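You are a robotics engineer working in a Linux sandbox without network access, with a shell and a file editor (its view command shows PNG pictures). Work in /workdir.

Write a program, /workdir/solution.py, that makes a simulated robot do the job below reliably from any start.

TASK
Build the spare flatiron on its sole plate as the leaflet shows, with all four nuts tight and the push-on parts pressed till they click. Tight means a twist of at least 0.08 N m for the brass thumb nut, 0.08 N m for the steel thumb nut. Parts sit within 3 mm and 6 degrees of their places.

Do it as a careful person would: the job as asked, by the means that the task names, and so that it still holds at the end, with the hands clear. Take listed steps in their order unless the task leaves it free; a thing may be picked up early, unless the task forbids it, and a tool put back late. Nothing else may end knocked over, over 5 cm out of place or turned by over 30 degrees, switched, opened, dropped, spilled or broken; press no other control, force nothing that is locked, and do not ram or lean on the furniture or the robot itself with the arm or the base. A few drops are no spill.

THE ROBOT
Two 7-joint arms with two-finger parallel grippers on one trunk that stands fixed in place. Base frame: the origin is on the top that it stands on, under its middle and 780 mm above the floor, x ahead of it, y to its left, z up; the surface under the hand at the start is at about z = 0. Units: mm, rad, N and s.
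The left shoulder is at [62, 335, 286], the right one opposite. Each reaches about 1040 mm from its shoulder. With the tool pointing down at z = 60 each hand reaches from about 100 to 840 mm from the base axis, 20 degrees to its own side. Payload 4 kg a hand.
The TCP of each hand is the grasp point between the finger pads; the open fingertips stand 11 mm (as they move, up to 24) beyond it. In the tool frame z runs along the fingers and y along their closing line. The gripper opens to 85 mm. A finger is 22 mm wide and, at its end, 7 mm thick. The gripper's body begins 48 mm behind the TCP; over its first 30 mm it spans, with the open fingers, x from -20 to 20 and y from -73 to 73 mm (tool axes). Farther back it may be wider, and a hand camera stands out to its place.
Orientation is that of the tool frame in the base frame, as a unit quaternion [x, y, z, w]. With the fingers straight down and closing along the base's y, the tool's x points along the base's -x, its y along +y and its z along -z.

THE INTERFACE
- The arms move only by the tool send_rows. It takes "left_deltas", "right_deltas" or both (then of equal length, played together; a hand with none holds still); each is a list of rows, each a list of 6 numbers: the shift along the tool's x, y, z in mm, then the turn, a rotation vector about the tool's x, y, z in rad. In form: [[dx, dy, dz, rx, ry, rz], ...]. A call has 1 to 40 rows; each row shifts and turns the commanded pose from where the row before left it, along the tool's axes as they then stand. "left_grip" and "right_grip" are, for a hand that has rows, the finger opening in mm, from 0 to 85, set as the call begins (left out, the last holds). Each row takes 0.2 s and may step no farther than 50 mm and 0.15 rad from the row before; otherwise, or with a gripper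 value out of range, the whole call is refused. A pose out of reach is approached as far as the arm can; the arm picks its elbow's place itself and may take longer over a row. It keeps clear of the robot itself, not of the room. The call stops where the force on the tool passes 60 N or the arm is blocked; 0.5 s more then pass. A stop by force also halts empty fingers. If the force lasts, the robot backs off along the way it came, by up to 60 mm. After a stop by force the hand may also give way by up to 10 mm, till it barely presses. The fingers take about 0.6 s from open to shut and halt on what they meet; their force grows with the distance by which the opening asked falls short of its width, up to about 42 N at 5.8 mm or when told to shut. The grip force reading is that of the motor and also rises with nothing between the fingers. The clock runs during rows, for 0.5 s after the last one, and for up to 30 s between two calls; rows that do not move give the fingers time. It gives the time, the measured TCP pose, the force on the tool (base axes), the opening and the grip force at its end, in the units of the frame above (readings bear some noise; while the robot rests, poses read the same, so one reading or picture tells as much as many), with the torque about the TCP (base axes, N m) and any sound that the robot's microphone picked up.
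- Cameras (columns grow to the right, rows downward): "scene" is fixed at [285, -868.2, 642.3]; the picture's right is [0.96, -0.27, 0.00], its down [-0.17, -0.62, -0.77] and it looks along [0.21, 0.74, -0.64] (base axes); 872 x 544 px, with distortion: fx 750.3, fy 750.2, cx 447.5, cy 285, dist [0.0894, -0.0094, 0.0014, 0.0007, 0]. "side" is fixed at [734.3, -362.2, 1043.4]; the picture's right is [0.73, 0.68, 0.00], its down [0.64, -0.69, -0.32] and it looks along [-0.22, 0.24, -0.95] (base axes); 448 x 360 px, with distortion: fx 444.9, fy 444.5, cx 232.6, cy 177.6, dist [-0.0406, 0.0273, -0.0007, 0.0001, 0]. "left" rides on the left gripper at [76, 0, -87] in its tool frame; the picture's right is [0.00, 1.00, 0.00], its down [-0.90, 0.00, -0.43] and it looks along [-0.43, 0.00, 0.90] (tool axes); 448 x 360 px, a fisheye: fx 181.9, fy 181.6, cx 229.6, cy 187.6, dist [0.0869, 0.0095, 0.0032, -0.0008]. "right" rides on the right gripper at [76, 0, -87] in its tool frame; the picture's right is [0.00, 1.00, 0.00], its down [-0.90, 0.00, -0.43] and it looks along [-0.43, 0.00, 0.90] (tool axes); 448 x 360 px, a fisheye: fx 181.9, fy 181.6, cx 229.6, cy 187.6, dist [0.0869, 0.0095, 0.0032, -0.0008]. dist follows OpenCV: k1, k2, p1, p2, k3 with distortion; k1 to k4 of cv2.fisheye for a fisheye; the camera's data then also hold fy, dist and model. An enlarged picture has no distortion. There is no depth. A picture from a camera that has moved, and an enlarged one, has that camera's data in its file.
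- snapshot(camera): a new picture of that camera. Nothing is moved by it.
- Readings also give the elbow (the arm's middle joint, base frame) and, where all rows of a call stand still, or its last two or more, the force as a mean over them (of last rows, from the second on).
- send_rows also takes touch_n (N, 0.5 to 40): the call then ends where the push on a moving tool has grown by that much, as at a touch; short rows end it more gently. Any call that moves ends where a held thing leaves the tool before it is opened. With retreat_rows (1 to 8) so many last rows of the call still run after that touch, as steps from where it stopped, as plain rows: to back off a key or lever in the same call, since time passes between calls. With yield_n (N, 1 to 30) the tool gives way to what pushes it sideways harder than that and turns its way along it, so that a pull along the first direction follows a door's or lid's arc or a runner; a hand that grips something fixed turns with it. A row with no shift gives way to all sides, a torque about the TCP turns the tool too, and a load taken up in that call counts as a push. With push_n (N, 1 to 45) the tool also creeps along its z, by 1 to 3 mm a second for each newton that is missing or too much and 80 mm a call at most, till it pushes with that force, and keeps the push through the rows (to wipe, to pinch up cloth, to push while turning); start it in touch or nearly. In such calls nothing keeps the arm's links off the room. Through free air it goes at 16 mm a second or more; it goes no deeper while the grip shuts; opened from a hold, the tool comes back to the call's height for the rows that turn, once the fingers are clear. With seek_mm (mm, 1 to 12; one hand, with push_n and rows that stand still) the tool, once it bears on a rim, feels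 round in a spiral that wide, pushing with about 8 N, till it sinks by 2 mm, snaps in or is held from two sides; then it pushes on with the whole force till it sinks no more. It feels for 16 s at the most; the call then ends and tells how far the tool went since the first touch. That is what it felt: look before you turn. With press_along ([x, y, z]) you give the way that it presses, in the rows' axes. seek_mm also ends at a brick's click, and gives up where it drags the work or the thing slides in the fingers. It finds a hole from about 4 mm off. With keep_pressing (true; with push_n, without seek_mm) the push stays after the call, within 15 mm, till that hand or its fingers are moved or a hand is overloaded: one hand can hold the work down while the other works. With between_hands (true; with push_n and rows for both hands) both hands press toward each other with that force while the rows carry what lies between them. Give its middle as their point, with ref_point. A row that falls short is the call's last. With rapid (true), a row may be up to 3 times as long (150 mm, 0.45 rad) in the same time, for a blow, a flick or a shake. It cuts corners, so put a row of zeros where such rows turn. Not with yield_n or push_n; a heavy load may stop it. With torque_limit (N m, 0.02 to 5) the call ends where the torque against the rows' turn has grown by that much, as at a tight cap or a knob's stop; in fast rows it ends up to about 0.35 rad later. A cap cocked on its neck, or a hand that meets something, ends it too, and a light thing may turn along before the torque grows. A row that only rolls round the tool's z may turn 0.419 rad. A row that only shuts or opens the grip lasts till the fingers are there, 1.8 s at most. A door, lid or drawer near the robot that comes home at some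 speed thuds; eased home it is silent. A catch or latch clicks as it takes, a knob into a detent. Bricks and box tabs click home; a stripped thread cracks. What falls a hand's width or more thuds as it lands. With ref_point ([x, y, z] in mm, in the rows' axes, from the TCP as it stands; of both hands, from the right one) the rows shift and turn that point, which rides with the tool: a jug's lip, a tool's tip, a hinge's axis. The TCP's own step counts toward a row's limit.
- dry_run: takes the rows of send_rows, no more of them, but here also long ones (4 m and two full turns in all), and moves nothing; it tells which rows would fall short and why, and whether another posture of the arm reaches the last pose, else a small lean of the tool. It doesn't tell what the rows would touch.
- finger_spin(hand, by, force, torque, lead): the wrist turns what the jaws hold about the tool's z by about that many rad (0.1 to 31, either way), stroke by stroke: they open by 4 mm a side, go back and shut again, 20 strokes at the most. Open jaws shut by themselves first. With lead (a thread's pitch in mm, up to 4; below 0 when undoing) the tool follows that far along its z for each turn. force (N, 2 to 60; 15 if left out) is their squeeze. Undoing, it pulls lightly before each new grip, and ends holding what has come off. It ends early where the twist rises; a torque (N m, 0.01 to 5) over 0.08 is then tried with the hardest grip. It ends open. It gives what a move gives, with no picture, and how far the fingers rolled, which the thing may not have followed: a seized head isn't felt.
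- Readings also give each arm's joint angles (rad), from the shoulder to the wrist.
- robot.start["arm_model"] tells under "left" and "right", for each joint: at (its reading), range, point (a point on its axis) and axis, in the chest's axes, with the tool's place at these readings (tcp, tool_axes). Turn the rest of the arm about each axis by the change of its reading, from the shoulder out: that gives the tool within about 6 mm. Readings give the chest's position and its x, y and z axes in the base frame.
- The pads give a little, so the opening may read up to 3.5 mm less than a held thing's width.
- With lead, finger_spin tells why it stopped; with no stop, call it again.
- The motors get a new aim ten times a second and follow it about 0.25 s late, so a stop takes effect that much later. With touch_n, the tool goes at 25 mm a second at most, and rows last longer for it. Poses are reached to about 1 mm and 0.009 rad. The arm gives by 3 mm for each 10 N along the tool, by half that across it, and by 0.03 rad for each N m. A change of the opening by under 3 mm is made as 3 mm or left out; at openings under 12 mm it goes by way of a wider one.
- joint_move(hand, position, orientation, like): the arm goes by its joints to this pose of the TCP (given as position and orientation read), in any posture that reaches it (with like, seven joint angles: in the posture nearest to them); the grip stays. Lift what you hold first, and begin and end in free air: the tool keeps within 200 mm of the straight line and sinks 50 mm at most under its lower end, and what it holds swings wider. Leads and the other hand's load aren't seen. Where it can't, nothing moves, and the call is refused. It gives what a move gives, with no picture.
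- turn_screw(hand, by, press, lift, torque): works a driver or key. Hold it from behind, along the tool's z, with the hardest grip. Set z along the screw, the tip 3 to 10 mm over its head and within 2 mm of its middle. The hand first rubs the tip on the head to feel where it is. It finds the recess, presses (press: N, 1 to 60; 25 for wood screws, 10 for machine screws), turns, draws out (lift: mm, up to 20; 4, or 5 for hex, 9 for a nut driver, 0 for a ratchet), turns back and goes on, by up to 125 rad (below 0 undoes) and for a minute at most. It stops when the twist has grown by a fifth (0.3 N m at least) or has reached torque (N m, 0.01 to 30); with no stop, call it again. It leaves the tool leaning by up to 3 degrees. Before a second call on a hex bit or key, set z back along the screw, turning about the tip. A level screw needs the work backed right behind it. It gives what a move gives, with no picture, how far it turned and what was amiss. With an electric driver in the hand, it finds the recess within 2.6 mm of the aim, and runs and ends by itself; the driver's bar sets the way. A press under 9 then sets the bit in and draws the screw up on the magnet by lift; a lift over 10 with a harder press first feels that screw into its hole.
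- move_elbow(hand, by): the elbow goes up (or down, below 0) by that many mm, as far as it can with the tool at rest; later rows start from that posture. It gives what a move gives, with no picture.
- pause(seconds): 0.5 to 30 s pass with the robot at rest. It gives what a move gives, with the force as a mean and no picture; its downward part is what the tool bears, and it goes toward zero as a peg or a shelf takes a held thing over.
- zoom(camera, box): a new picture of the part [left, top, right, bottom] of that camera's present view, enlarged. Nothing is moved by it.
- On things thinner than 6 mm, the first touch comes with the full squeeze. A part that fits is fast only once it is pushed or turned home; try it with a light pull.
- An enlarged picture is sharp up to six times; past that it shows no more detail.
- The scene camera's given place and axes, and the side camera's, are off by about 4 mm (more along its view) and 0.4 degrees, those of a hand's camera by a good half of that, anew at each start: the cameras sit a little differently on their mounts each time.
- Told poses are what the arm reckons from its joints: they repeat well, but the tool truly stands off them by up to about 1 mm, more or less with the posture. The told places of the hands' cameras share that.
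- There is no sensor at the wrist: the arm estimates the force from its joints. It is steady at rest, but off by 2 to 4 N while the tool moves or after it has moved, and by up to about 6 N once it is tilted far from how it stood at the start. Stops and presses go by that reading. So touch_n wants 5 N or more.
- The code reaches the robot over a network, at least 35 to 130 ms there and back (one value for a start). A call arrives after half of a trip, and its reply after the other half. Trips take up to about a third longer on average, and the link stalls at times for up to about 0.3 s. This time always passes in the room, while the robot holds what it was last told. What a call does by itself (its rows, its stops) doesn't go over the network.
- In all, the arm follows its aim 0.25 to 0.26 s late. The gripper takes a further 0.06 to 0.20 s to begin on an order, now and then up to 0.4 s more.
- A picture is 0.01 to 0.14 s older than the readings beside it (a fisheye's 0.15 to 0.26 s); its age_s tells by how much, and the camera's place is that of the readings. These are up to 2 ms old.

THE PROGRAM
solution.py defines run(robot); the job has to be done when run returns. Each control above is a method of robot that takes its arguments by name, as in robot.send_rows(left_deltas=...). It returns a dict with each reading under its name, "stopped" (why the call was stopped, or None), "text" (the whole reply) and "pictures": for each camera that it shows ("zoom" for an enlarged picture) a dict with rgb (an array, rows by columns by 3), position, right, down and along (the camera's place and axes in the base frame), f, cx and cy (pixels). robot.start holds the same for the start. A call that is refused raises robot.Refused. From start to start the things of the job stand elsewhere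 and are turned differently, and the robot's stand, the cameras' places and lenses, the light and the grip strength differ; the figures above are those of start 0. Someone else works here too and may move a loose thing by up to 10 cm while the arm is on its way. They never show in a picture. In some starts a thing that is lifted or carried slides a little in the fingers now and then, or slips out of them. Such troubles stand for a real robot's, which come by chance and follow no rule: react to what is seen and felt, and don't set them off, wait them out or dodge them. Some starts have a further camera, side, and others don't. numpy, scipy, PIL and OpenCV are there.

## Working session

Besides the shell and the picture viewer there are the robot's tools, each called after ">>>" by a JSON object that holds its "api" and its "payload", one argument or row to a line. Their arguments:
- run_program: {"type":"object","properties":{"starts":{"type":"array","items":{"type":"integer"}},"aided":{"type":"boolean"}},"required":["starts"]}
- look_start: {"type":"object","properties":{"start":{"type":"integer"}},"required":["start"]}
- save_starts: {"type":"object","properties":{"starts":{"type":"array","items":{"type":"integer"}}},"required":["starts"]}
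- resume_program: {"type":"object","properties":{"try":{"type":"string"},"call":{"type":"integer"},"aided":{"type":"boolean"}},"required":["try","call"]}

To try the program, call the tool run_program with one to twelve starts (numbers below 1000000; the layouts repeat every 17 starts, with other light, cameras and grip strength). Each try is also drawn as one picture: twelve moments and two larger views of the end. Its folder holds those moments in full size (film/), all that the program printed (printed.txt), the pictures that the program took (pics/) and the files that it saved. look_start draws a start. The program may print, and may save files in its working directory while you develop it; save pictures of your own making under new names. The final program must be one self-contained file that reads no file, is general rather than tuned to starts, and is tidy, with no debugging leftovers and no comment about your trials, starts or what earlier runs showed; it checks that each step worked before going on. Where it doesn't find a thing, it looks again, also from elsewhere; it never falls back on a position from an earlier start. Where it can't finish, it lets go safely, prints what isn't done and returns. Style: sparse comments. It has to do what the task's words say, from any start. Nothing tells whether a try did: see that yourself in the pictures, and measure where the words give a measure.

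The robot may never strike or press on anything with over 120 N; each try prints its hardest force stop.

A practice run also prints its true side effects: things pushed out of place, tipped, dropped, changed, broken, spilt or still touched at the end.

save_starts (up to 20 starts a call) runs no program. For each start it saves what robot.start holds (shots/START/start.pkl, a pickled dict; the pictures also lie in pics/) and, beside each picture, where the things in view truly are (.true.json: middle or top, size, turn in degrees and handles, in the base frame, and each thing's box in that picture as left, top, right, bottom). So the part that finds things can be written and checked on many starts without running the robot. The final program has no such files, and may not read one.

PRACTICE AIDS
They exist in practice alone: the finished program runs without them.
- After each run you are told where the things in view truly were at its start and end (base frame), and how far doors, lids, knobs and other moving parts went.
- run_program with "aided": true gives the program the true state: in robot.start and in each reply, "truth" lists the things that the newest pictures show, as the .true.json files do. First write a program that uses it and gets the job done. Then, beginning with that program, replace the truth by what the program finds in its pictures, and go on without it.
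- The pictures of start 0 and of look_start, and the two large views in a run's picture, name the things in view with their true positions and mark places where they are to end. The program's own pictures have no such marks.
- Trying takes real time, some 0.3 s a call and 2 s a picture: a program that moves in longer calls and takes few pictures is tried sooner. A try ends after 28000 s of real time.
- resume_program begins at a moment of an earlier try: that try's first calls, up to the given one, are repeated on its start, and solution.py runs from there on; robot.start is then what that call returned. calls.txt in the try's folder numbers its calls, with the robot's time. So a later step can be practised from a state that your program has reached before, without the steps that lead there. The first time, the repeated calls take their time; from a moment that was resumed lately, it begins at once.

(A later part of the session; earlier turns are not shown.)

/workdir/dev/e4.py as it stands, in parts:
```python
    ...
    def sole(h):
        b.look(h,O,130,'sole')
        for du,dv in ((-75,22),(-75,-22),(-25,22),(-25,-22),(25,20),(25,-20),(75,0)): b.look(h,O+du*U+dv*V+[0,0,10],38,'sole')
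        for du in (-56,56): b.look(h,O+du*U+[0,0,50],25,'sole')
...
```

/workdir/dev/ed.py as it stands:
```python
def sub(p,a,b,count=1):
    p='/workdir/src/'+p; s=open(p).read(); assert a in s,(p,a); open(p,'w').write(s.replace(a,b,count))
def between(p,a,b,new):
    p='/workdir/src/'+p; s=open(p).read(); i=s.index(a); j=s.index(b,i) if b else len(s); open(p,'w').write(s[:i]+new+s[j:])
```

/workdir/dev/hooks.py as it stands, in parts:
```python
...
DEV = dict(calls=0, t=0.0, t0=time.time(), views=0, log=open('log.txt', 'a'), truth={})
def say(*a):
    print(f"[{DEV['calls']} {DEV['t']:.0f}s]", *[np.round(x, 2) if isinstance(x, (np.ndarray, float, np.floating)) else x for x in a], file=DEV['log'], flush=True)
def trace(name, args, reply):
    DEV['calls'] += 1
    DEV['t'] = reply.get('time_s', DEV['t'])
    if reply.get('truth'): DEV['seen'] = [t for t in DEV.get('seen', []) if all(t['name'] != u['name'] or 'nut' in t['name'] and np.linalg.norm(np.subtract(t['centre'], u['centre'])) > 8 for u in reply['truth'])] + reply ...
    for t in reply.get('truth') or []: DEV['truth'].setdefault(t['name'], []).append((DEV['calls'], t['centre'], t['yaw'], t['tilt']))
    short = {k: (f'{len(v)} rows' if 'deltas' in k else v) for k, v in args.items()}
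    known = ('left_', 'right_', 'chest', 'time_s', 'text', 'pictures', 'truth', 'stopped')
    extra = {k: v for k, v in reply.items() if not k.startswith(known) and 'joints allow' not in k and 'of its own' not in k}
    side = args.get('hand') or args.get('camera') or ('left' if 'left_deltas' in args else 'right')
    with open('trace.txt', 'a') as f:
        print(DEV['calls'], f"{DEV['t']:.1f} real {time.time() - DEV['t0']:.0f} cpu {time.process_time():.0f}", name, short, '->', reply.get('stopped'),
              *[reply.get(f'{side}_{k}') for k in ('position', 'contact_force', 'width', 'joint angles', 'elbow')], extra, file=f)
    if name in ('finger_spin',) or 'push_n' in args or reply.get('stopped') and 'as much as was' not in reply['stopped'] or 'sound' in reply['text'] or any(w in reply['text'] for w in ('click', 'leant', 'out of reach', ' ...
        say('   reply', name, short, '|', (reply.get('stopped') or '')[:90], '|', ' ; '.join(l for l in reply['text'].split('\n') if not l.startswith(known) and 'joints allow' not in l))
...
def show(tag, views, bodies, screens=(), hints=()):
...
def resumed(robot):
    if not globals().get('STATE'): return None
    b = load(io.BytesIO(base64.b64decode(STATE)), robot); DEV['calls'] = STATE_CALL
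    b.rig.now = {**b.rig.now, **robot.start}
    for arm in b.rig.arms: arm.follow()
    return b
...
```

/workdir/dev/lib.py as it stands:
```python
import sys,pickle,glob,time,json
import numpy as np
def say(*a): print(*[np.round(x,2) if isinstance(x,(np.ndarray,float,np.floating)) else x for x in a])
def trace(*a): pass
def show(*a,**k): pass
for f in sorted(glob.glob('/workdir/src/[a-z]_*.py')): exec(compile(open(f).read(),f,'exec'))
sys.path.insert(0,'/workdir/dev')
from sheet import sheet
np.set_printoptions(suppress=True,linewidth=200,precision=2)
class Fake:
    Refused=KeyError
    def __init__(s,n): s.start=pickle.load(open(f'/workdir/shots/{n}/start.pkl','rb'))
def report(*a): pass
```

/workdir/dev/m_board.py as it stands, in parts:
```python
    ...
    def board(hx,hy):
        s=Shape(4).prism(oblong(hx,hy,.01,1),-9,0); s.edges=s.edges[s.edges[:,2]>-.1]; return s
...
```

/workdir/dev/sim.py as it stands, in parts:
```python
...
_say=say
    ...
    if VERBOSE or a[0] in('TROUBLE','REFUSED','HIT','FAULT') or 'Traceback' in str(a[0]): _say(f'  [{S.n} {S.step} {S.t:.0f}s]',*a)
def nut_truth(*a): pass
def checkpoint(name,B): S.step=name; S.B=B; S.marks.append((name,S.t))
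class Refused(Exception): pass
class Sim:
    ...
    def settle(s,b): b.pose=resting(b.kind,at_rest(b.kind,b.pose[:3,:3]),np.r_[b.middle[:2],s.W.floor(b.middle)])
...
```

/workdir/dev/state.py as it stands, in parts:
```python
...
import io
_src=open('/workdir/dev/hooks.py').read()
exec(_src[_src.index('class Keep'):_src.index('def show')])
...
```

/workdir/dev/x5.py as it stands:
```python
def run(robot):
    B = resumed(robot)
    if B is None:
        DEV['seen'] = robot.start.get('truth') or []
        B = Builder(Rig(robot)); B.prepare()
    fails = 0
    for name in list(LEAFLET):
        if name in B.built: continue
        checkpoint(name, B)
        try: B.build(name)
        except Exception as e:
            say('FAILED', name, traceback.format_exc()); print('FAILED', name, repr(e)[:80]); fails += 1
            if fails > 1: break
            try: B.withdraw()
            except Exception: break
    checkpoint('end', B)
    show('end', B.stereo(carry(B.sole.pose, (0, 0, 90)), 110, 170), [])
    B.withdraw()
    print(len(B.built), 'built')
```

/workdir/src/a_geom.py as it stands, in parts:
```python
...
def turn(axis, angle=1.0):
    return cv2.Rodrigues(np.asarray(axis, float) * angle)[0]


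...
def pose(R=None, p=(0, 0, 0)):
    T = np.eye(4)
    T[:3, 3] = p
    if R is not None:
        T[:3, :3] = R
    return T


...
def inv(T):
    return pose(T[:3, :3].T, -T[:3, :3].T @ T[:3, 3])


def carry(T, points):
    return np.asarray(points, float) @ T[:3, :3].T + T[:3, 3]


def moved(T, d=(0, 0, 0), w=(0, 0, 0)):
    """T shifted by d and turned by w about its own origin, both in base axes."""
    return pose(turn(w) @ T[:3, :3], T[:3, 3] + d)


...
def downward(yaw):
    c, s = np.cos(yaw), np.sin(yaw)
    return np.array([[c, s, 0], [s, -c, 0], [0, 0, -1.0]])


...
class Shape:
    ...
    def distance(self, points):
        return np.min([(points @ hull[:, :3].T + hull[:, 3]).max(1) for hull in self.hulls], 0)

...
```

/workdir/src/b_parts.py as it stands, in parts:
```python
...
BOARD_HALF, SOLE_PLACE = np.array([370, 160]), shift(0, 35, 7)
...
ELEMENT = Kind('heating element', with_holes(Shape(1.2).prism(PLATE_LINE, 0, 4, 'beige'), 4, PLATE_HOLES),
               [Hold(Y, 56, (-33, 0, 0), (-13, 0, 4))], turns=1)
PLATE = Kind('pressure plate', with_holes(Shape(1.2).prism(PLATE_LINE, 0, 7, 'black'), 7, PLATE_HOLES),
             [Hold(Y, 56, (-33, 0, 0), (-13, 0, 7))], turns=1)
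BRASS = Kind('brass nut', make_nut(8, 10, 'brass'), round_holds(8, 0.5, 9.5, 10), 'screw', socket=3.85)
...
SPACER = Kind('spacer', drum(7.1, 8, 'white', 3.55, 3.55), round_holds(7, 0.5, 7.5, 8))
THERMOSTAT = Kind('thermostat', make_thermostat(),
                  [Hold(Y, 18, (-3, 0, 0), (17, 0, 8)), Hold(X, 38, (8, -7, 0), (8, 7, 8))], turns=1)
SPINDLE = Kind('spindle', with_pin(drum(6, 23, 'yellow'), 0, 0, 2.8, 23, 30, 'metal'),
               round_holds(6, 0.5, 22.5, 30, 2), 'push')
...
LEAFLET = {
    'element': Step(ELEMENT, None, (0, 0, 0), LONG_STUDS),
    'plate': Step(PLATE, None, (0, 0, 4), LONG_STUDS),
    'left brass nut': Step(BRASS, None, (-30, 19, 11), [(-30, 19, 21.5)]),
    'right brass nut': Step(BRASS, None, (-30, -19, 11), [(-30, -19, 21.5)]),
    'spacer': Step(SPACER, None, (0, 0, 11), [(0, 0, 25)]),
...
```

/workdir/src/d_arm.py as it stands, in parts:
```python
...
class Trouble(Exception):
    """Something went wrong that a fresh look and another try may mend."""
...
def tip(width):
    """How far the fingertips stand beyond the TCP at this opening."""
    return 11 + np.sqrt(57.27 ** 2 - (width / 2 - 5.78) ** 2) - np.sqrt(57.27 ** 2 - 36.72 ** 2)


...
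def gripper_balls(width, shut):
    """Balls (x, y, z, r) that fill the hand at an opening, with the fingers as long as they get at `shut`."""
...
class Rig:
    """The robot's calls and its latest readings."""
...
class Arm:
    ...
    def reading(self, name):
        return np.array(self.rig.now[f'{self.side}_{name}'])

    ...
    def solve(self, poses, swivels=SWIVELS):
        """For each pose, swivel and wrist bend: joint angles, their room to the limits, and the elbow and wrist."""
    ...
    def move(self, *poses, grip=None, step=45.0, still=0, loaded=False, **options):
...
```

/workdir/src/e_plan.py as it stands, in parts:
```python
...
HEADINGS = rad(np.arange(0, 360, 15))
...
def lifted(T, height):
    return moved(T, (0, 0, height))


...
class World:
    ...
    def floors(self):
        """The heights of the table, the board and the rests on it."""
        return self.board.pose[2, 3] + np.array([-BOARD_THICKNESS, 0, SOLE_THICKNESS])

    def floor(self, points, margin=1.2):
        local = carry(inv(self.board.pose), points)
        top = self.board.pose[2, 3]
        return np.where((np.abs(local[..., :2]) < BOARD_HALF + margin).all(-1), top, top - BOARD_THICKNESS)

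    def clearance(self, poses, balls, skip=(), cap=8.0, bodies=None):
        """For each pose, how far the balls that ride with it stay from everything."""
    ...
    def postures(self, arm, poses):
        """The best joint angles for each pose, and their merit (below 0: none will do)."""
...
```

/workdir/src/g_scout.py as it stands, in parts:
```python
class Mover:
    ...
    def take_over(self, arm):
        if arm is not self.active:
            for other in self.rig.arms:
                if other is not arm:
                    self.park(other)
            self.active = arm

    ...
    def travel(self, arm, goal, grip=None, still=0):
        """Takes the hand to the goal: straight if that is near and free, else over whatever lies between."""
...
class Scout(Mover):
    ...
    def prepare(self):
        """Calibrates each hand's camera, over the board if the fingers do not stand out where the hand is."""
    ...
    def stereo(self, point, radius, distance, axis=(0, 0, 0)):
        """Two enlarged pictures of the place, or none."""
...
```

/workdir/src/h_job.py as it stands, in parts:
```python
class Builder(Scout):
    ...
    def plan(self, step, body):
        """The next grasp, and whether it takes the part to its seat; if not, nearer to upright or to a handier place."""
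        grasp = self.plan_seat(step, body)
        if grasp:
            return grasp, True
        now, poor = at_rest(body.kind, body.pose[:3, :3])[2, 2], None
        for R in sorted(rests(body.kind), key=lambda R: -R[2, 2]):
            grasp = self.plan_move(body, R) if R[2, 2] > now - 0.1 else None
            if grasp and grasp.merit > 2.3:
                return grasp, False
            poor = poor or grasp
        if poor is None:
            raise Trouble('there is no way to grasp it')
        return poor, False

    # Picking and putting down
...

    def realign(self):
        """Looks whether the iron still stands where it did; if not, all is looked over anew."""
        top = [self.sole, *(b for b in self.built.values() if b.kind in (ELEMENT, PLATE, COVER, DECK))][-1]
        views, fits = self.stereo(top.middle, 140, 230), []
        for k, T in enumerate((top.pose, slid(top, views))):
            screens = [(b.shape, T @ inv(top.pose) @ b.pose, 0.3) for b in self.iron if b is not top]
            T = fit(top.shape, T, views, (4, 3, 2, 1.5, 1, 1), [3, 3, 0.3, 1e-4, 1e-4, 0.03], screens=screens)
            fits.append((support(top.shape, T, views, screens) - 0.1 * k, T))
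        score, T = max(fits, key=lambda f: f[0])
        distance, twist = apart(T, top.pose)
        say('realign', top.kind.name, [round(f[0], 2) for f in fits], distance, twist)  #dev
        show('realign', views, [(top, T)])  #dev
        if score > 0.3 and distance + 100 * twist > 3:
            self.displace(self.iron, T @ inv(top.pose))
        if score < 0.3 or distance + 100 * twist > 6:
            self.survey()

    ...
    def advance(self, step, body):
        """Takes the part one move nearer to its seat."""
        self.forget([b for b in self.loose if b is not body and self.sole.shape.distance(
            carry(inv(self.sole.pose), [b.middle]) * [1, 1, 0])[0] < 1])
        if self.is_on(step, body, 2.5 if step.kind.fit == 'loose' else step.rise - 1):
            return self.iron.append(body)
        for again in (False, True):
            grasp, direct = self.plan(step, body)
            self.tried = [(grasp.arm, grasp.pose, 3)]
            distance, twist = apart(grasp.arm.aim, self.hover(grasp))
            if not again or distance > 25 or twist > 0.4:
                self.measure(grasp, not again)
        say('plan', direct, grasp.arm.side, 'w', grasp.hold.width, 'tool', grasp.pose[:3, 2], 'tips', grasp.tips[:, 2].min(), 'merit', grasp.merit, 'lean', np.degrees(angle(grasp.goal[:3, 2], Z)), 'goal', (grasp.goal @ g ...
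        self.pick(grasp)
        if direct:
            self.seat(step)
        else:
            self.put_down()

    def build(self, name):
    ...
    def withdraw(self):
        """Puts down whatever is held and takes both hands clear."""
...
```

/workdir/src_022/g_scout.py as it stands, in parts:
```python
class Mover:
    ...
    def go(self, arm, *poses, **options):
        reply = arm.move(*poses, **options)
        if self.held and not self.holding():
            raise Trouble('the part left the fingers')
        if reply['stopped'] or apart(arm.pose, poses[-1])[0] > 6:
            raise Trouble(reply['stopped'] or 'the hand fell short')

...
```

```bash
cd /workdir && export OMP_NUM_THREADS=1 OPENBLAS_NUM_THREADS=1; (timeout 1500 python3 dev/sim.py $(for i in 0 1 2 3 4 5 6 7 8 10 11 12 13 14 15 16; do echo $i:1:1; done) > /tmp/f1.txt 2>&1 &) ; python3 /tmp/t9.py; cat src/d_arm.py
```

```text
[-379.01    2.47   -3.  ] [0.3  0.95 0.  ] [ 232. -316.    6.] edge gap 1.007128788133798
38 Counter({30: 38})
30 right 10 0 []
30 left 0 0 []
0 [-5.6  -1.54 -0.66 -0.47] [-41.21 -36.33   5.     5.  ]
4 [-3.16  0.62  2.1   2.45] [-41.41 -36.27   5.     5.  ]
10 [-0.02  4.99  6.16  6.53] [-40.81 -35.46   5.25   5.25]
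20 [5.57 8.   8.   8.  ] [-40.56 -34.18   8.     8.  ]
35 [8. 8. 8. 8.] [-39.08 -34.48   8.     8.  ]
[-1.  0.  0.] None
[0. 0. 1.] None
2.0 33 -1.0 [-11.    26.6   18.57   0.  ] [-369.     27.22   -1.45] [5.]
2.0 39 -1.1 [-11.    26.6   18.57   0.  ] [-368.86   27.17   -1.69] [5.]
2.0 45 -1.6 [-11.    26.6   18.57   0.  ] [-368.4    27.03   -1.59] [5.]
2.0 51 -1.7 [-11.    26.6   18.57   0.  ] [-368.28   26.99   -1.89] [5.]
2.0 56 -1.8 [-11.    26.6   18.57   0.  ] [-368.2    26.97   -2.15] [5.]
2.0 33 -1.0 [ 11.   -26.6   18.57   0.  ] [-369.     27.22   -1.45] [5.]
2.0 39 -1.1 [ 11.   -26.6   18.57   0.  ] [-368.86   27.17   -1.69] [5.]
2.0 45 -1.6 [ 11.   -26.6   18.57   0.  ] [-368.4    27.03   -1.59] [5.]
2.0 51 -4.9 [ 81.   0. -98.  22.] [-247.62  -38.42   17.07] [5.]
2.0 56 -17.0 [ 81.   0. -98.  22.] [-246.45  -38.79    5.  ] [5.]


PITCH = np.arctan2(0.4307, 0.9025)
MOUNT = pose(np.array([Y, [-np.cos(PITCH), 0, -np.sin(PITCH)], [-np.sin(PITCH), 0, np.cos(PITCH)]]).T, (75.7, 0, -86.8))
PAD_HALF, PAD_THICK, PAD_LENGTH = 11.0, 6.6, 37.5
SWIVELS = rad(np.arange(-60, 61, 15))


class Trouble(Exception):
    """Something went wrong that a fresh look and another try may mend."""


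class NoWay(Trouble):
    """The arm cannot get to a pose."""


class Hopeless(Exception):
    """The job cannot go on."""


def tip(width):
    """How far the fingertips stand beyond the TCP at this opening."""
    return 11 + np.sqrt(57.27 ** 2 - (width / 2 - 5.78) ** 2) - np.sqrt(57.27 ** 2 - 36.72 ** 2)


@lru_cache(None)
def pads(width):
    """The pads' edges, as the hand's camera sees them."""
    a, r, half = np.linspace(0, np.pi / 2, 5), 4.7, 10.92
    corner = np.c_[half - r + r * np.cos(a), r * np.sin(a) - r]
    outline = np.vstack([[[-half, -PAD_LENGTH], [half, -PAD_LENGTH]], corner, corner[::-1] * [-1, 1]])
    at, inner = pose(turn(X, np.pi / 2), (0, 0, tip(width))), width / 2 + 0.15
    shape = Shape(0.7).prism(outline, -inner - 6.55, -inner, at=at).prism(outline, inner, inner + 6.55, at=at)
    y, z = np.abs(shape.edges[:, 1]), shape.edges[:, 2] - tip(width)
    shape.edges = shape.edges[(z > -30) & ((y < inner + 6.4) | (z > -7))]
    return shape


@lru_cache(None)
def finger_screen(width):
    shape, end = Shape(50), tip(width)
    for side in (1, -1):
        shape.prism(oblong(11, 3.3, 0.1, 1) + [0, side * (width / 2 + 3.3)], end - 38, end)
        shape.prism(oblong(7.5, 4, 0.1, 1) + [0, side * (width / 2 + 10)], end - 38, end - 6)
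        shape.prism(oblong(17, 16, 0.1, 1) + [0, side * (width / 2 + 16)], -80, end - 37)
    return shape.prism(oblong(20, 35, 0.1, 1), -85, -47)


@lru_cache(None)
def gripper_balls(width, shut):
    """Balls (x, y, z, r) that fill the hand at an opening, with the fingers as long as they get at `shut`."""
    h, end = width / 2, tip(width)
    rim = [(x, 0) for x in np.linspace(-PAD_HALF, PAD_HALF, 7)] + [(x, z) for x in (PAD_HALF, -PAD_HALF) for z in (5, 11, 19, 28, 37)]
    balls = [(x, h + y, tip(shut) - z, 0) for x, z in rim for y in (0, PAD_THICK)]
    balls += [(x, h + 3.3, tip(shut) - z, 3.3) for x in np.linspace(-7.7, 7.7, 5) for z in (3.3, 9, 16, 24, 33)]
    balls += [(x, h + 11, end - z, 2.7) for x in (-5, 0, 5) for z in (8.5, 16, 24, 32)]
    heel, pivot = np.array([h + 25.7, end - 51]), np.array([30.6, -83.1])
    knuckle = pivot + 0.556 * turn(Z, rad(-56))[:2, :2] @ (heel - pivot)
    toe, root = np.array([h + 7.8, end - 44.7]), np.array([12.7, -76.6])
    for side in (1, -1):
        balls += [(side * 7, *(heel + t * (knuckle - heel)), 7.5 + 3 * t) for t in (0, 0.33, 0.66, 1)]
        balls += [(side * 7, *(knuckle - [2, 13]), 10.5)]
        balls += [(side * x, *(toe + t * (root - toe)), 6.5) for t, x in ((0, 8.5), (0.2, 9), (0.4, 13), (0.7, 13))]
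        balls += [(side * 4, *(toe + heel) / 2, 7)]
    balls += [(0, 18, -60, 12), (0, 22, -85, 20), (62, 25, -150, 28)]
    balls += [(x, -y, z, r) for x, y, z, r in balls]
    balls += [(0, 0, -60, 12), (-44, 0, -94, 19), (-44, 0, -108, 19), (81, 0, -98, 22), (0, 0, -130, 42)]
    return np.array(balls + [(0, 0, z, 46) for z in range(-170, -320, -35)])


def zyz(R, bend):
    """Angles about z, y and z that make up R; bend picks the sign of the middle one."""
    return (np.arctan2(bend * R[..., 1, 2], bend * R[..., 0, 2]), bend * np.arccos(np.clip(R[..., 2, 2], -1, 1)),
            np.arctan2(bend * R[..., 2, 1], -bend * R[..., 2, 0]))


class Rig:
    """The robot's calls and its latest readings."""

    def __init__(self, robot):
        self.robot, self.now, self.clicks = robot, robot.start, 0
        self.arms = [Arm(self, side) for side in ('right', 'left')]

    def call(self, name, **args):
        reply = getattr(self.robot, name)(**args)
        trace(name, args, reply)  #dev
        if 'left_position' in reply:
            self.now = reply
        self.clicks += any(word in str(reply.get('heard')) for word in ('snap', 'click'))
        return reply


class Arm:
    def __init__(self, rig, side):
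        self.rig, self.side = rig, side
        start, model = rig.now, rig.now['arm_model'][side]
        joints = np.array(model['point'])
        self.chest = np.array(start['chest axes']).T
        self.shoulder = start['chest position'] + self.chest @ [*joints[0, :2], joints[1, 2]]
        links = np.diff([*joints[1::2], model['tcp']], axis=0)
        self.upper, self.fore, self.hand = np.linalg.norm(links, axis=1)
        self.senses = np.ones(7)
        self.senses[::2] = np.sign(np.sum(np.array(model['axis'])[::2] * [Z, *links], 1))
        self.limits = np.array(model['range'])
        self.aim, self.mount, self.lens = self.pose, MOUNT, start['pictures'][side]

    def reading(self, name):
        return np.array(self.rig.now[f'{self.side}_{name}'])

    @property
    def pose(self):
        return pose(Rotation.from_quat(self.reading('orientation')).as_matrix(), self.reading('position'))

    @property
    def width(self):
        return float(self.reading('width'))

    def solve(self, poses, swivels=SWIVELS):
        """For each pose, swivel and wrist bend: joint angles, their room to the limits, and the elbow and wrist."""
        R = (self.chest.T @ poses[:, :3, :3])[:, None]
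        wrist = ((poses[:, :3, 3] - self.shoulder) @ self.chest)[:, None] - self.hand * R[..., 2]
        d = np.linalg.norm(wrist, axis=-1, keepdims=True)
        line = wrist / d
        across = unit(np.cross(Z, line))
        along = np.minimum((self.upper ** 2 - self.fore ** 2 + d * d) / (2 * d), self.upper - 0.01)
        s = np.asarray(swivels)[..., None]
        elbow = along * line + np.sqrt(self.upper ** 2 - along ** 2) * (np.cos(s) * np.cross(line, across) + np.sin(s) * across)
        u, f = unit(elbow), unit(wrist - elbow)
        n = unit(np.cross(u, f))
        upper, fore = (np.stack([np.cross(n, v), n, v], -1) for v in (u, f))
        a1, a2, a3 = zyz(upper, np.where(upper[..., 2, 0] < 0, 1, -1))
        a4 = np.arccos(np.clip(np.sum(u * f, -1), -1, 1))
        rest = np.swapaxes(fore, -1, -2) @ R @ turn(Z, np.pi)
        q = np.concatenate([np.stack([a1, a2, a3, a4, a5, a6, a7], -1) * self.senses
                            for a5, a6, a7 in (zyz(rest, 1), zyz(rest, -1))], 1)
        room = np.minimum(q - self.limits[:, 0], self.limits[:, 1] - q).min(-1)
        room = np.minimum(room, np.tile(a4, 2) - 0.2)
        room = np.where(d[..., 0] < self.upper + self.fore, room, -1)
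        elbow, wrist = (np.tile(np.broadcast_to(v, u.shape), (1, 2, 1)) @ self.chest.T + self.shoulder for v in (elbow, wrist))
        return q, room, elbow, wrist

    def rows(self, poses, step):
        rows, A = [], self.aim
        for B in poses:
            w, d = rotvec(A[:3, :3].T @ B[:3, :3]), B[:3, 3] - A[:3, 3]
            n = max(1, int(np.ceil(max(np.linalg.norm(d) / step, np.linalg.norm(w) / 0.145) - 1e-6)))
            rows += [[*map(float, d @ A[:3, :3] @ turn(w * i / n) / n), *map(float, w / n)] for i in range(n)]
            A = B
        return rows

    def can_follow(self, poses):
        """Whether the arm, as it stands, can go along these poses."""
        rows, A = [], self.aim
        for B in thinned(np.array(poses), 14):
            rows.append([*map(float, (B[:3, 3] - A[:3, 3]) @ A[:3, :3]), *map(float, rotvec(A[:3, :3].T @ B[:3, :3]))])
            A = B
        return 'short' not in self.rig.call('dry_run', **{f'{self.side}_deltas': rows})['text']

    def move(self, *poses, grip=None, step=45.0, still=0, loaded=False, **options):
        rows = self.rows(poses, step) + [[0.0] * 6] * still
        if grip is not None:
            options[f'{self.side}_grip'] = float(np.clip(grip, 0, 85))
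        pieces = int(np.ceil(len(rows) / 40))
        for k in range(pieces):
            piece = rows[k * len(rows) // pieces:(k + 1) * len(rows) // pieces]
            reply = self.rig.call('send_rows', **{f'{self.side}_deltas': piece}, **options)
            if reply['stopped']:
                break
        self.aim = poses[-1] if poses else self.aim
        if reply['stopped'] or not loaded:
            self.follow(reply['stopped'] or 'push_n' in options)
        return reply

    def follow(self, lost=False):
        """Keep the reckoning of the commanded pose in step with the readings."""
        now = self.pose
        distance, twist = apart(self.aim, now)
        share = 1 if lost or distance > 2 or twist > 0.03 else 0.3
        self.aim = moved(self.aim, share * (now - self.aim)[:3, 3], share * rotvec(now[:3, :3] @ self.aim[:3, :3].T))

    def grip(self, width):
        return self.move(grip=width, still=1)

    def press(self, forces):
        """Pushes down with each force in turn, steering the side load to nothing, till something clicks."""
        rest, zero = self.aim, self.reading('contact_force')
        load, give, clicks = np.zeros(3), 0.33, self.rig.clicks
        slant = -0.14 * unit((rest[:3, 3] - self.shoulder) * [1, 1, 0]) - Z
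        for force in forces:
            depth = np.clip((force - load[2]) * give, 0, 8)
            reply = self.move(moved(self.aim, depth * slant + load * [0.12, 0.12, 0]), step=1.5, still=2, loaded=True)
            load = self.reading('contact_force') - zero
            say('  press', force, load, (self.aim - rest)[:3, 3], (self.pose - rest)[:3, 3], self.width)  #dev
            if self.rig.clicks > clicks or reply['stopped'] or self.pose[2, 3] < rest[2, 3] - 12:
                break
            if load[2] > 8:
                give = np.clip((self.aim - self.pose)[2, 3] / -load[2], 0.15, 0.55)
        self.move(pose(rest[:3, :3], np.r_[rest[:2, 3], self.pose[2, 3]]), step=4, still=1)

    def roll(self, start, by, rate, grip):
        """From the start pose, turns the hand about its own axis once the fingers have moved; gives how far."""
        n = int(np.ceil(abs(by) / rate))
        rows = [[0.0] * 6] + self.rows([start], 5) + [[0.0] * 5 + [float(by / n)]] * n
        reply = self.rig.call('send_rows', **{f'{self.side}_deltas': rows, f'{self.side}_grip': float(grip)})
        self.aim = start @ pose(turn(Z, by))
        self.follow(reply['stopped'])
        if reply['stopped']:
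            raise Trouble(reply['stopped'])
        return by + wrap(rotvec(start[:3, :3].T @ self.pose[:3, :3])[2] - by)

    def raise_elbow(self, height):
        sag = height - self.reading('elbow')[2]
        if sag > 30:
            self.rig.call('move_elbow', hand=self.side, by=float(sag))
            self.follow()

    def swing_to(self, T, like):
        """Goes by the joints, in a posture like the given one or else in any; tells whether it got there."""
        place = dict(position=T[:3, 3].tolist(), orientation=Rotation.from_matrix(T[:3, :3]).as_quat().tolist())
        for posture in (dict(like=like.tolist()), {}):
            try:
                self.rig.call('joint_move', hand=self.side, **place, **posture)
            except self.rig.robot.Refused as error:
                say('REFUSED', self.side, self.reading('position'), self.reading('joint angles'), T[:3, 3], posture and like, error)  #dev
                continue
            self.aim = T
            self.follow()
            return apart(T, self.pose)[0] < 10
        return False

    def look(self, point, radius):
        """An enlarged picture of what lies round the point, or None if it is out of view."""
        lens = View(self.lens, self.pose @ self.mount)
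        middle, half = lens.project(point), max(radius / lens.grain(point), 16)
        if not lens.inside(middle, 8) or angle(point - lens.eye, lens.camera[:3, 2]) > 1.05:
            return None
        box = np.clip(np.r_[middle - half, middle + half], 0, np.tile(lens.rgb.shape[1::-1], 2))
        picture = self.rig.call('zoom', camera=self.side, box=[int(round(b)) for b in box])['pictures']['zoom']
        tool = pose(Rotation.from_matrix((told_camera(picture) @ inv(MOUNT))[:3, :3]).as_matrix(), self.reading('position'))
        view = View(picture, tool @ self.mount, [(finger_screen(round(self.width)), tool, 0.6)])
        view.tool, view.subject = tool, point
        view.width, view.side = self.width, self.side  #dev
        return view

    def calibrate(self):
        """Finds where the camera sits on the hand, from pictures of the fingers."""
        shots = []
        for width in (85, 55, 25):
            self.move(grip=width, still=5)
            for side in (1, -1):
                view = self.look(carry(self.pose, [0, side * (width / 2 + 3), tip(width) - 12]), 24)
                view.screens = []
                shots.append((view, pads(width)))
        gone = np.zeros(6)
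        for reach in (4, 3, 2.5, 2, 1.5, 1, 0.7, 0.5, 0.4, 0.3):
            mount = moved(MOUNT, gone[:3], gone[3:])
            found = []
            for view, shape in shots:
                view.camera = mount
                found.append(edge_gaps(shape, np.eye(4), [view], reach, ()))
            points, normals, gaps, weight, worth = map(np.concatenate, zip(*found))
            J = -np.c_[normals, np.cross(points - mount[:3, 3], normals)]
            prior, d = 1 / np.r_[[5.0] * 3, [0.004 if reach < 1.2 else 1e-4] * 3] ** 2, np.zeros(6)
            for _ in range(4):
                w = weight * worth / (1 + ((gaps - J @ d) / (reach / 3)) ** 2)
                d = np.linalg.solve(J.T @ (J * w[:, None]) + np.diag(prior), J.T @ (w * gaps) - prior * gone)
            gone += d
        self.mount = moved(MOUNT, gone[:3], gone[3:])
        say('calibration', self.side, gone[:3], np.degrees(gone[3:]), weight.mean())  #dev
        return weight.mean() > 0.3
```

```bash
cd /workdir && export OMP_NUM_THREADS=1 OPENBLAS_NUM_THREADS=1; grep -n "def downward" -A4 src/a_geom.py; grep -n "def heading" -A3 src/a_geom.py; python3 - <<'E'
exec(open('dev/ed.py').read())
sub('h_job.py','''        if poor is None:
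            raise Trouble('there is no way to grasp it')
        return poor, False
''','''        return poor, False
''')
sub('h_job.py','''    def realign(self):
''','''    def drag(self, body):
        """Draws a part that cannot be grasped toward free room, with the shut fingertips on its top."""
        world, ways = self.world, np.c_[np.cos(HEADINGS), np.sin(HEADINGS), 0 * HEADINGS]
        places, corners = body.middle + 15 * ways, carry(body.pose, body.shape.corners)
        walls = [b for b in world.bodies if b is not body] + [world.board] * int(world.floor(body.middle) < world.floors[1])
        room = np.min([b.shape.distance(carry(inv(b.pose), places)) for b in walls], 0)
        room -= 99 * (carry(inv(world.board.pose), places)[:, 1] < -BOARD_HALF[1] - 18)
        top = corners[corners[:, 2] > corners[:, 2].max() - 0.5].mean(0) + tip(0) * Z
        options = []
        for arm, flip in product(self.rig.arms, (0, np.pi)):
            strokes = np.array([[pose(downward(a + flip), top + d * way) for d in (-6, 9, 24)] for a, way in zip(HEADINGS, ways)])
            for stroke, merit in zip(strokes, room):
                ease = world.postures(arm, stroke)[1].min()
                if ease > 0 and world.clearance(stroke, gripper_balls(0, 0), [body]).min() > 1.5:
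                    options.append((merit + 2 * ease + (arm is self.active), arm, stroke))
        merit, arm, (start, _, end) = max(options, key=lambda o: o[0], default=(-1, None, [None] * 3))
        if merit < 0:
            raise Trouble('there is no way to grasp it')
        self.take_over(arm)
        self.travel(arm, lifted(start, 40), grip=0, still=3)
        self.go(arm, lifted(start, 8), step=10, still=2)
        arm.move(lifted(start, -3), step=1.5, touch_n=5)
        end = lifted(end, arm.pose[2, 3] - start[2, 3] - 0.7)
        say('drag', (arm.pose - start)[:3, 3], (end - start)[:3, 3], arm.reading('contact_force'))  #dev
        arm.move(end, step=2.5, still=2, loaded=True)
        self.go(arm, lifted(end, 30), step=8)
        body.pose, body.sure, body.handled = moved(body.pose, (end - start)[:3, 3] * [0.5, 0.5, 0]), False, True

    def realign(self):
''')
sub('h_job.py','''            grasp, direct = self.plan(step, body)
''','''            grasp, direct = self.plan(step, body)
            if grasp is None:
                return self.drag(body)
''')
E
head -20 src/a_geom.py; cat /tmp/f1.txt
```

```text
64:def downward(yaw):
65-    c, s = np.cos(yaw), np.sin(yaw)
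66-    return np.array([[c, s, 0], [s, -c, 0], [0, 0, -1.0]])
67-
68-
69:def heading(v):
70-    return np.arctan2(v[1], v[0])
71-
72-
"""Builds the flatiron on its sole plate, in the leaflet's order. Units: mm, rad, N."""
from collections import Counter
from functools import cached_property, lru_cache, partial

import cv2
import numpy as np
from scipy.spatial import ConvexHull
from scipy.spatial.transform import Rotation

X, Y, Z = np.eye(3)
rad = np.radians


def unit(v):
    v = np.asarray(v, float)
    return v / np.maximum(np.linalg.norm(v, axis=-1, keepdims=True), 1e-12)


def turn(axis, angle=1.0):
    return cv2.Rodrigues(np.asarray(axis, float) * angle)[0]
  [0 block 869s] FAULT drop terminal block
  [0 block 869s] TROUBLE block the part left the fingers
  [0 cap 1838s] FAULT drop lamp cap
  [0 cap 1838s] TROUBLE cap the part left the fingers
The iron is built.
0:1:1 on 18 sim 1932s cpu 56s mem 155 {'dry': 345, 'rows': 751, 'joint': 71, 'zoom': 273} hits 0 picks {'left brass nut': 2, 'spindle': 2, 'block': 3, 'handle': 2, 'sleeve': 2, 'cap': 2} turns [9.5, 9.0, 8.3, 8.3]
```

```bash
cd /workdir && export OMP_NUM_THREADS=1 OPENBLAS_NUM_THREADS=1; sed -i 's/^from functools import cached_property, lru_cache, partial$/&\nfrom itertools import product/' src/a_geom.py
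python3 - <<'E'
s=open('dev/sim.py').read()
s=s.replace("""def nut_truth(*a): pass
""","""    if a[0]=='drag':
        _say('drag',*a[1:]); b=min(S.W.bodies[2:],key=lambda b:np.linalg.norm(b.middle-S.B.active.pose[:3,3]+[0,0,30])); b.pose=moved(b.pose,a[2]*[.5,.5,0]); S.settle(b)
def nut_truth(*a): pass
""")
open('dev/sim.py','w').write(s)
open('dev/x5.py','w').write('''def run(robot):
    B = resumed(robot)
    if B is None:
        DEV['seen'] = robot.start.get('truth') or []
        B = Builder(Rig(robot)); B.prepare()
    try:
        for name in list(LEAFLET):
            if name in B.built: continue
            checkpoint(name, B)
            B.build(name)
        checkpoint('end', B)
        show('end', B.stereo(carry(B.sole.pose, (0, 0, 90)), 110, 170), [])
    except (Exception, Late) as e:
        say('FAILED', name, traceback.format_exc()); print('FAILED', name, repr(e)[:80])
    DEV['limit'] = 1e9
    B.withdraw()
    print(len(B.built), 'built')
''')
s=open('dev/hooks.py').read()
s=s.replace("def trace(name, args, reply):\n","class Late(BaseException): pass\ndef trace(name, args, reply):\n    if DEV['t'] > DEV.get('limit', 5000) or time.time() - DEV['t0'] > DEV.get('limit', 5000) * 2.6:\n        DEV['limit'] = 1e9; raise Late()\n")
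open('dev/hooks.py','w').write(s)
E
P=1 python3 dev/sim.py 9; cat /tmp/f1.txt
```

```text
  [9 spindle 675s] TROUBLE spindle there is no way to grasp it
  [9 spindle 713s] TROUBLE spindle there is no way to grasp it
  [9 spindle 891s] TROUBLE spindle there is no way to grasp it
  [9 spindle 1143s] TROUBLE spindle there is no way to grasp it
  [9 spindle 1566s] TROUBLE spindle there is no way to grasp it
  [9 spindle 2178s] TROUBLE spindle there is no way to grasp it
  [9 spindle 2807s] Traceback (most recent call last):
  File "/workdir/src/z_run.py", line 10, in run
    builder.build(name)
    ~~~~~~~~~~~~~^^^^^^
  File "/workdir/src/h_job.py", line 482, in build
    body = self.find(step.kind, self.seat_of(step)[:3, 3], near)
  File "/workdir/src/g_scout.py", line 275, in find
    raise Hopeless(f'no {kind.name} is to be seen')
Hopeless: no spindle is to be seen

Not done: spindle, block, fuse, cover, deck, front steel nut, rear steel nut, knob, handle, bulb, sleeve, cap (no spindle is to be seen).
9 on 6 sim 2813s cpu 64s mem 119 {'dry': 752, 'rows': 934, 'joint': 253, 'zoom': 486} hits 0 picks {} turns [9.3, 8.7]
    
  [0 block 869s] FAULT drop terminal block
  [0 block 869s] TROUBLE block the part left the fingers
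  [0 cap 1838s] FAULT drop lamp cap
  [0 cap 1838s] TROUBLE cap the part left the fingers
The iron is built.
0:1:1 on 18 sim 1932s cpu 56s mem 155 {'dry': 345, 'rows': 751, 'joint': 71, 'zoom': 273} hits 0 picks {'left brass nut': 2, 'spindle': 2, 'block': 3, 'handle': 2, 'sleeve': 2, 'cap': 2} turns [9.5, 9.0, 8.3, 8.3]
```

```bash
cd /workdir && export OMP_NUM_THREADS=1 OPENBLAS_NUM_THREADS=1; cat > /tmp/t9b.py <<'E'
exec(open('/workdir/dev/sim.py').read())
R=Sim(9,0,0); rig=Rig(R); B=Builder(rig); W=B.world; W.board.pose=R.W.board.pose; B.sole.pose=R.sole.pose; B.jig.pose=W.board.pose
W.bodies=B.fixed+[b for b in R.W.bodies[2:] if b.kind not in(ELEMENT,PLATE,BRASS,SPACER,THERMOSTAT)]
b=[b for b in W.bodies if b.kind is SPINDLE][0]
print([a.shoulder for a in rig.arms], b.middle, W.floors)
top=b.middle+[0,0,6+tip(0)]
for tilt in (0,.2,.35,.5):
  for arm in rig.arms:
    out=[]
    for l in HEADINGS[::3] if tilt else [0]:
        P=np.array([pose(turn(turn(Z,l)@X,tilt)@downward(a),top) for a in HEADINGS])
        m=W.postures(arm,P)[1]; c=W.clearance(P,gripper_balls(0,0),[b])
        out.append(((m>0).sum(),(c>1.5).sum(),((m>0)&(c>1.5)).sum()))
        if not tilt: print(m,c, arm.solve(P)[1].max(1))
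    print(tilt,arm.side,[tuple(map(int,o)) for o in out])
E
python3 /tmp/t9b.py; cat /tmp/f1.txt; ps aux | grep sim.py | head
```

```text
[array([  60.1, -330. ,  285.8]), array([ 60.1, 330. , 285.8])] [ 232. -316.    6.] [ 0.  9. 16.]
[-1. -1. -1. -1. -1. -1. -1. -1. -1. -1. -1. -1. -1. -1. -1. -1. -1. -1. -1. -1. -1. -1. -1. -1.] [3. 3. 3. 3. 3. 3. 3. 3. 3. 3. 3. 3. 3. 3. 3. 3. 3. 3. 3. 3. 3. 3. 3. 3.] [-0.2 -0.2 -0.2 -0.2 -0.2 -0.2 -0.2 -0.2 -0.2 -0.2 -0.2 -0.2 -0.2 -0.2 -0.2 -0.2 -0.2 -0.2 -0.2 -0.2 -0.2 -0.2 -0.2 -0.2]
0 right [(0, 24, 0)]
[-1. -1. -1. -1. -1. -1. -1. -1. -1. -1. -1. -1. -1. -1. -1. -1. -1. -1. -1. -1. -1. -1. -1. -1.] [3. 3. 3. 3. 3. 3. 3. 3. 3. 3. 3. 3. 3. 3. 3. 3. 3. 3. 3. 3. 3. 3. 3. 3.] [0.65 0.65 0.65 0.65 0.65 0.65 0.65 0.65 0.65 0.65 0.65 0.65 0.65 0.65 0.65 0.65 0.65 0.65 0.65 0.65 0.65 0.65 0.65 0.65]
0 left [(0, 24, 0)]
0.2 right [(0, 24, 0), (0, 24, 0), (0, 18, 0), (0, 20, 0), (0, 18, 0), (0, 23, 0), (0, 18, 0), (0, 21, 0)]
0.2 left [(0, 24, 0), (0, 24, 0), (0, 18, 0), (24, 20, 20), (24, 18, 18), (24, 23, 23), (0, 18, 0), (0, 21, 0)]
0.35 right [(0, 24, 0), (0, 20, 0), (24, 24, 24), (0, 24, 0), (0, 24, 0), (0, 15, 0), (0, 0, 0), (0, 17, 0)]
0.35 left [(0, 24, 0), (0, 20, 0), (0, 24, 0), (24, 24, 24), (24, 24, 24), (24, 15, 15), (0, 0, 0), (0, 17, 0)]
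0.5 right [(0, 24, 0), (24, 24, 24), (24, 24, 24), (24, 24, 24), (0, 24, 0), (0, 17, 0), (0, 0, 0), (0, 16, 0)]
0.5 left [(0, 24, 0), (0, 24, 0), (0, 24, 0), (24, 24, 24), (24, 24, 24), (24, 17, 17), (0, 0, 0), (0, 16, 0)]
  [0 block 869s] FAULT drop terminal block
  [0 block 869s] TROUBLE block the part left the fingers
  [0 cap 1838s] FAULT drop lamp cap
  [0 cap 1838s] TROUBLE cap the part left the fingers
The iron is built.
0:1:1 on 18 sim 1932s cpu 56s mem 155 {'dry': 345, 'rows': 751, 'joint': 71, 'zoom': 273} hits 0 picks {'left brass nut': 2, 'spindle': 2, 'block': 3, 'handle': 2, 'sleeve': 2, 'cap': 2} turns [9.5, 9.0, 8.3, 8.3]
agent     5149  0.0  0.0   7696  3144 ?        S    21:28   0:00 timeout 1500 python3 dev/sim.py 0:1:1 1:1:1 2:1:1 3:1:1 4:1:1 5:1:1 6:1:1 7:1:1 8:1:1 10:1:1 11:1:1 12:1:1 13:1:1 14:1:1 15:1:1 16:1:1
agent     5211  0.0  0.0   4320  2656 ?        S    21:31   0:00 grep sim.py
```

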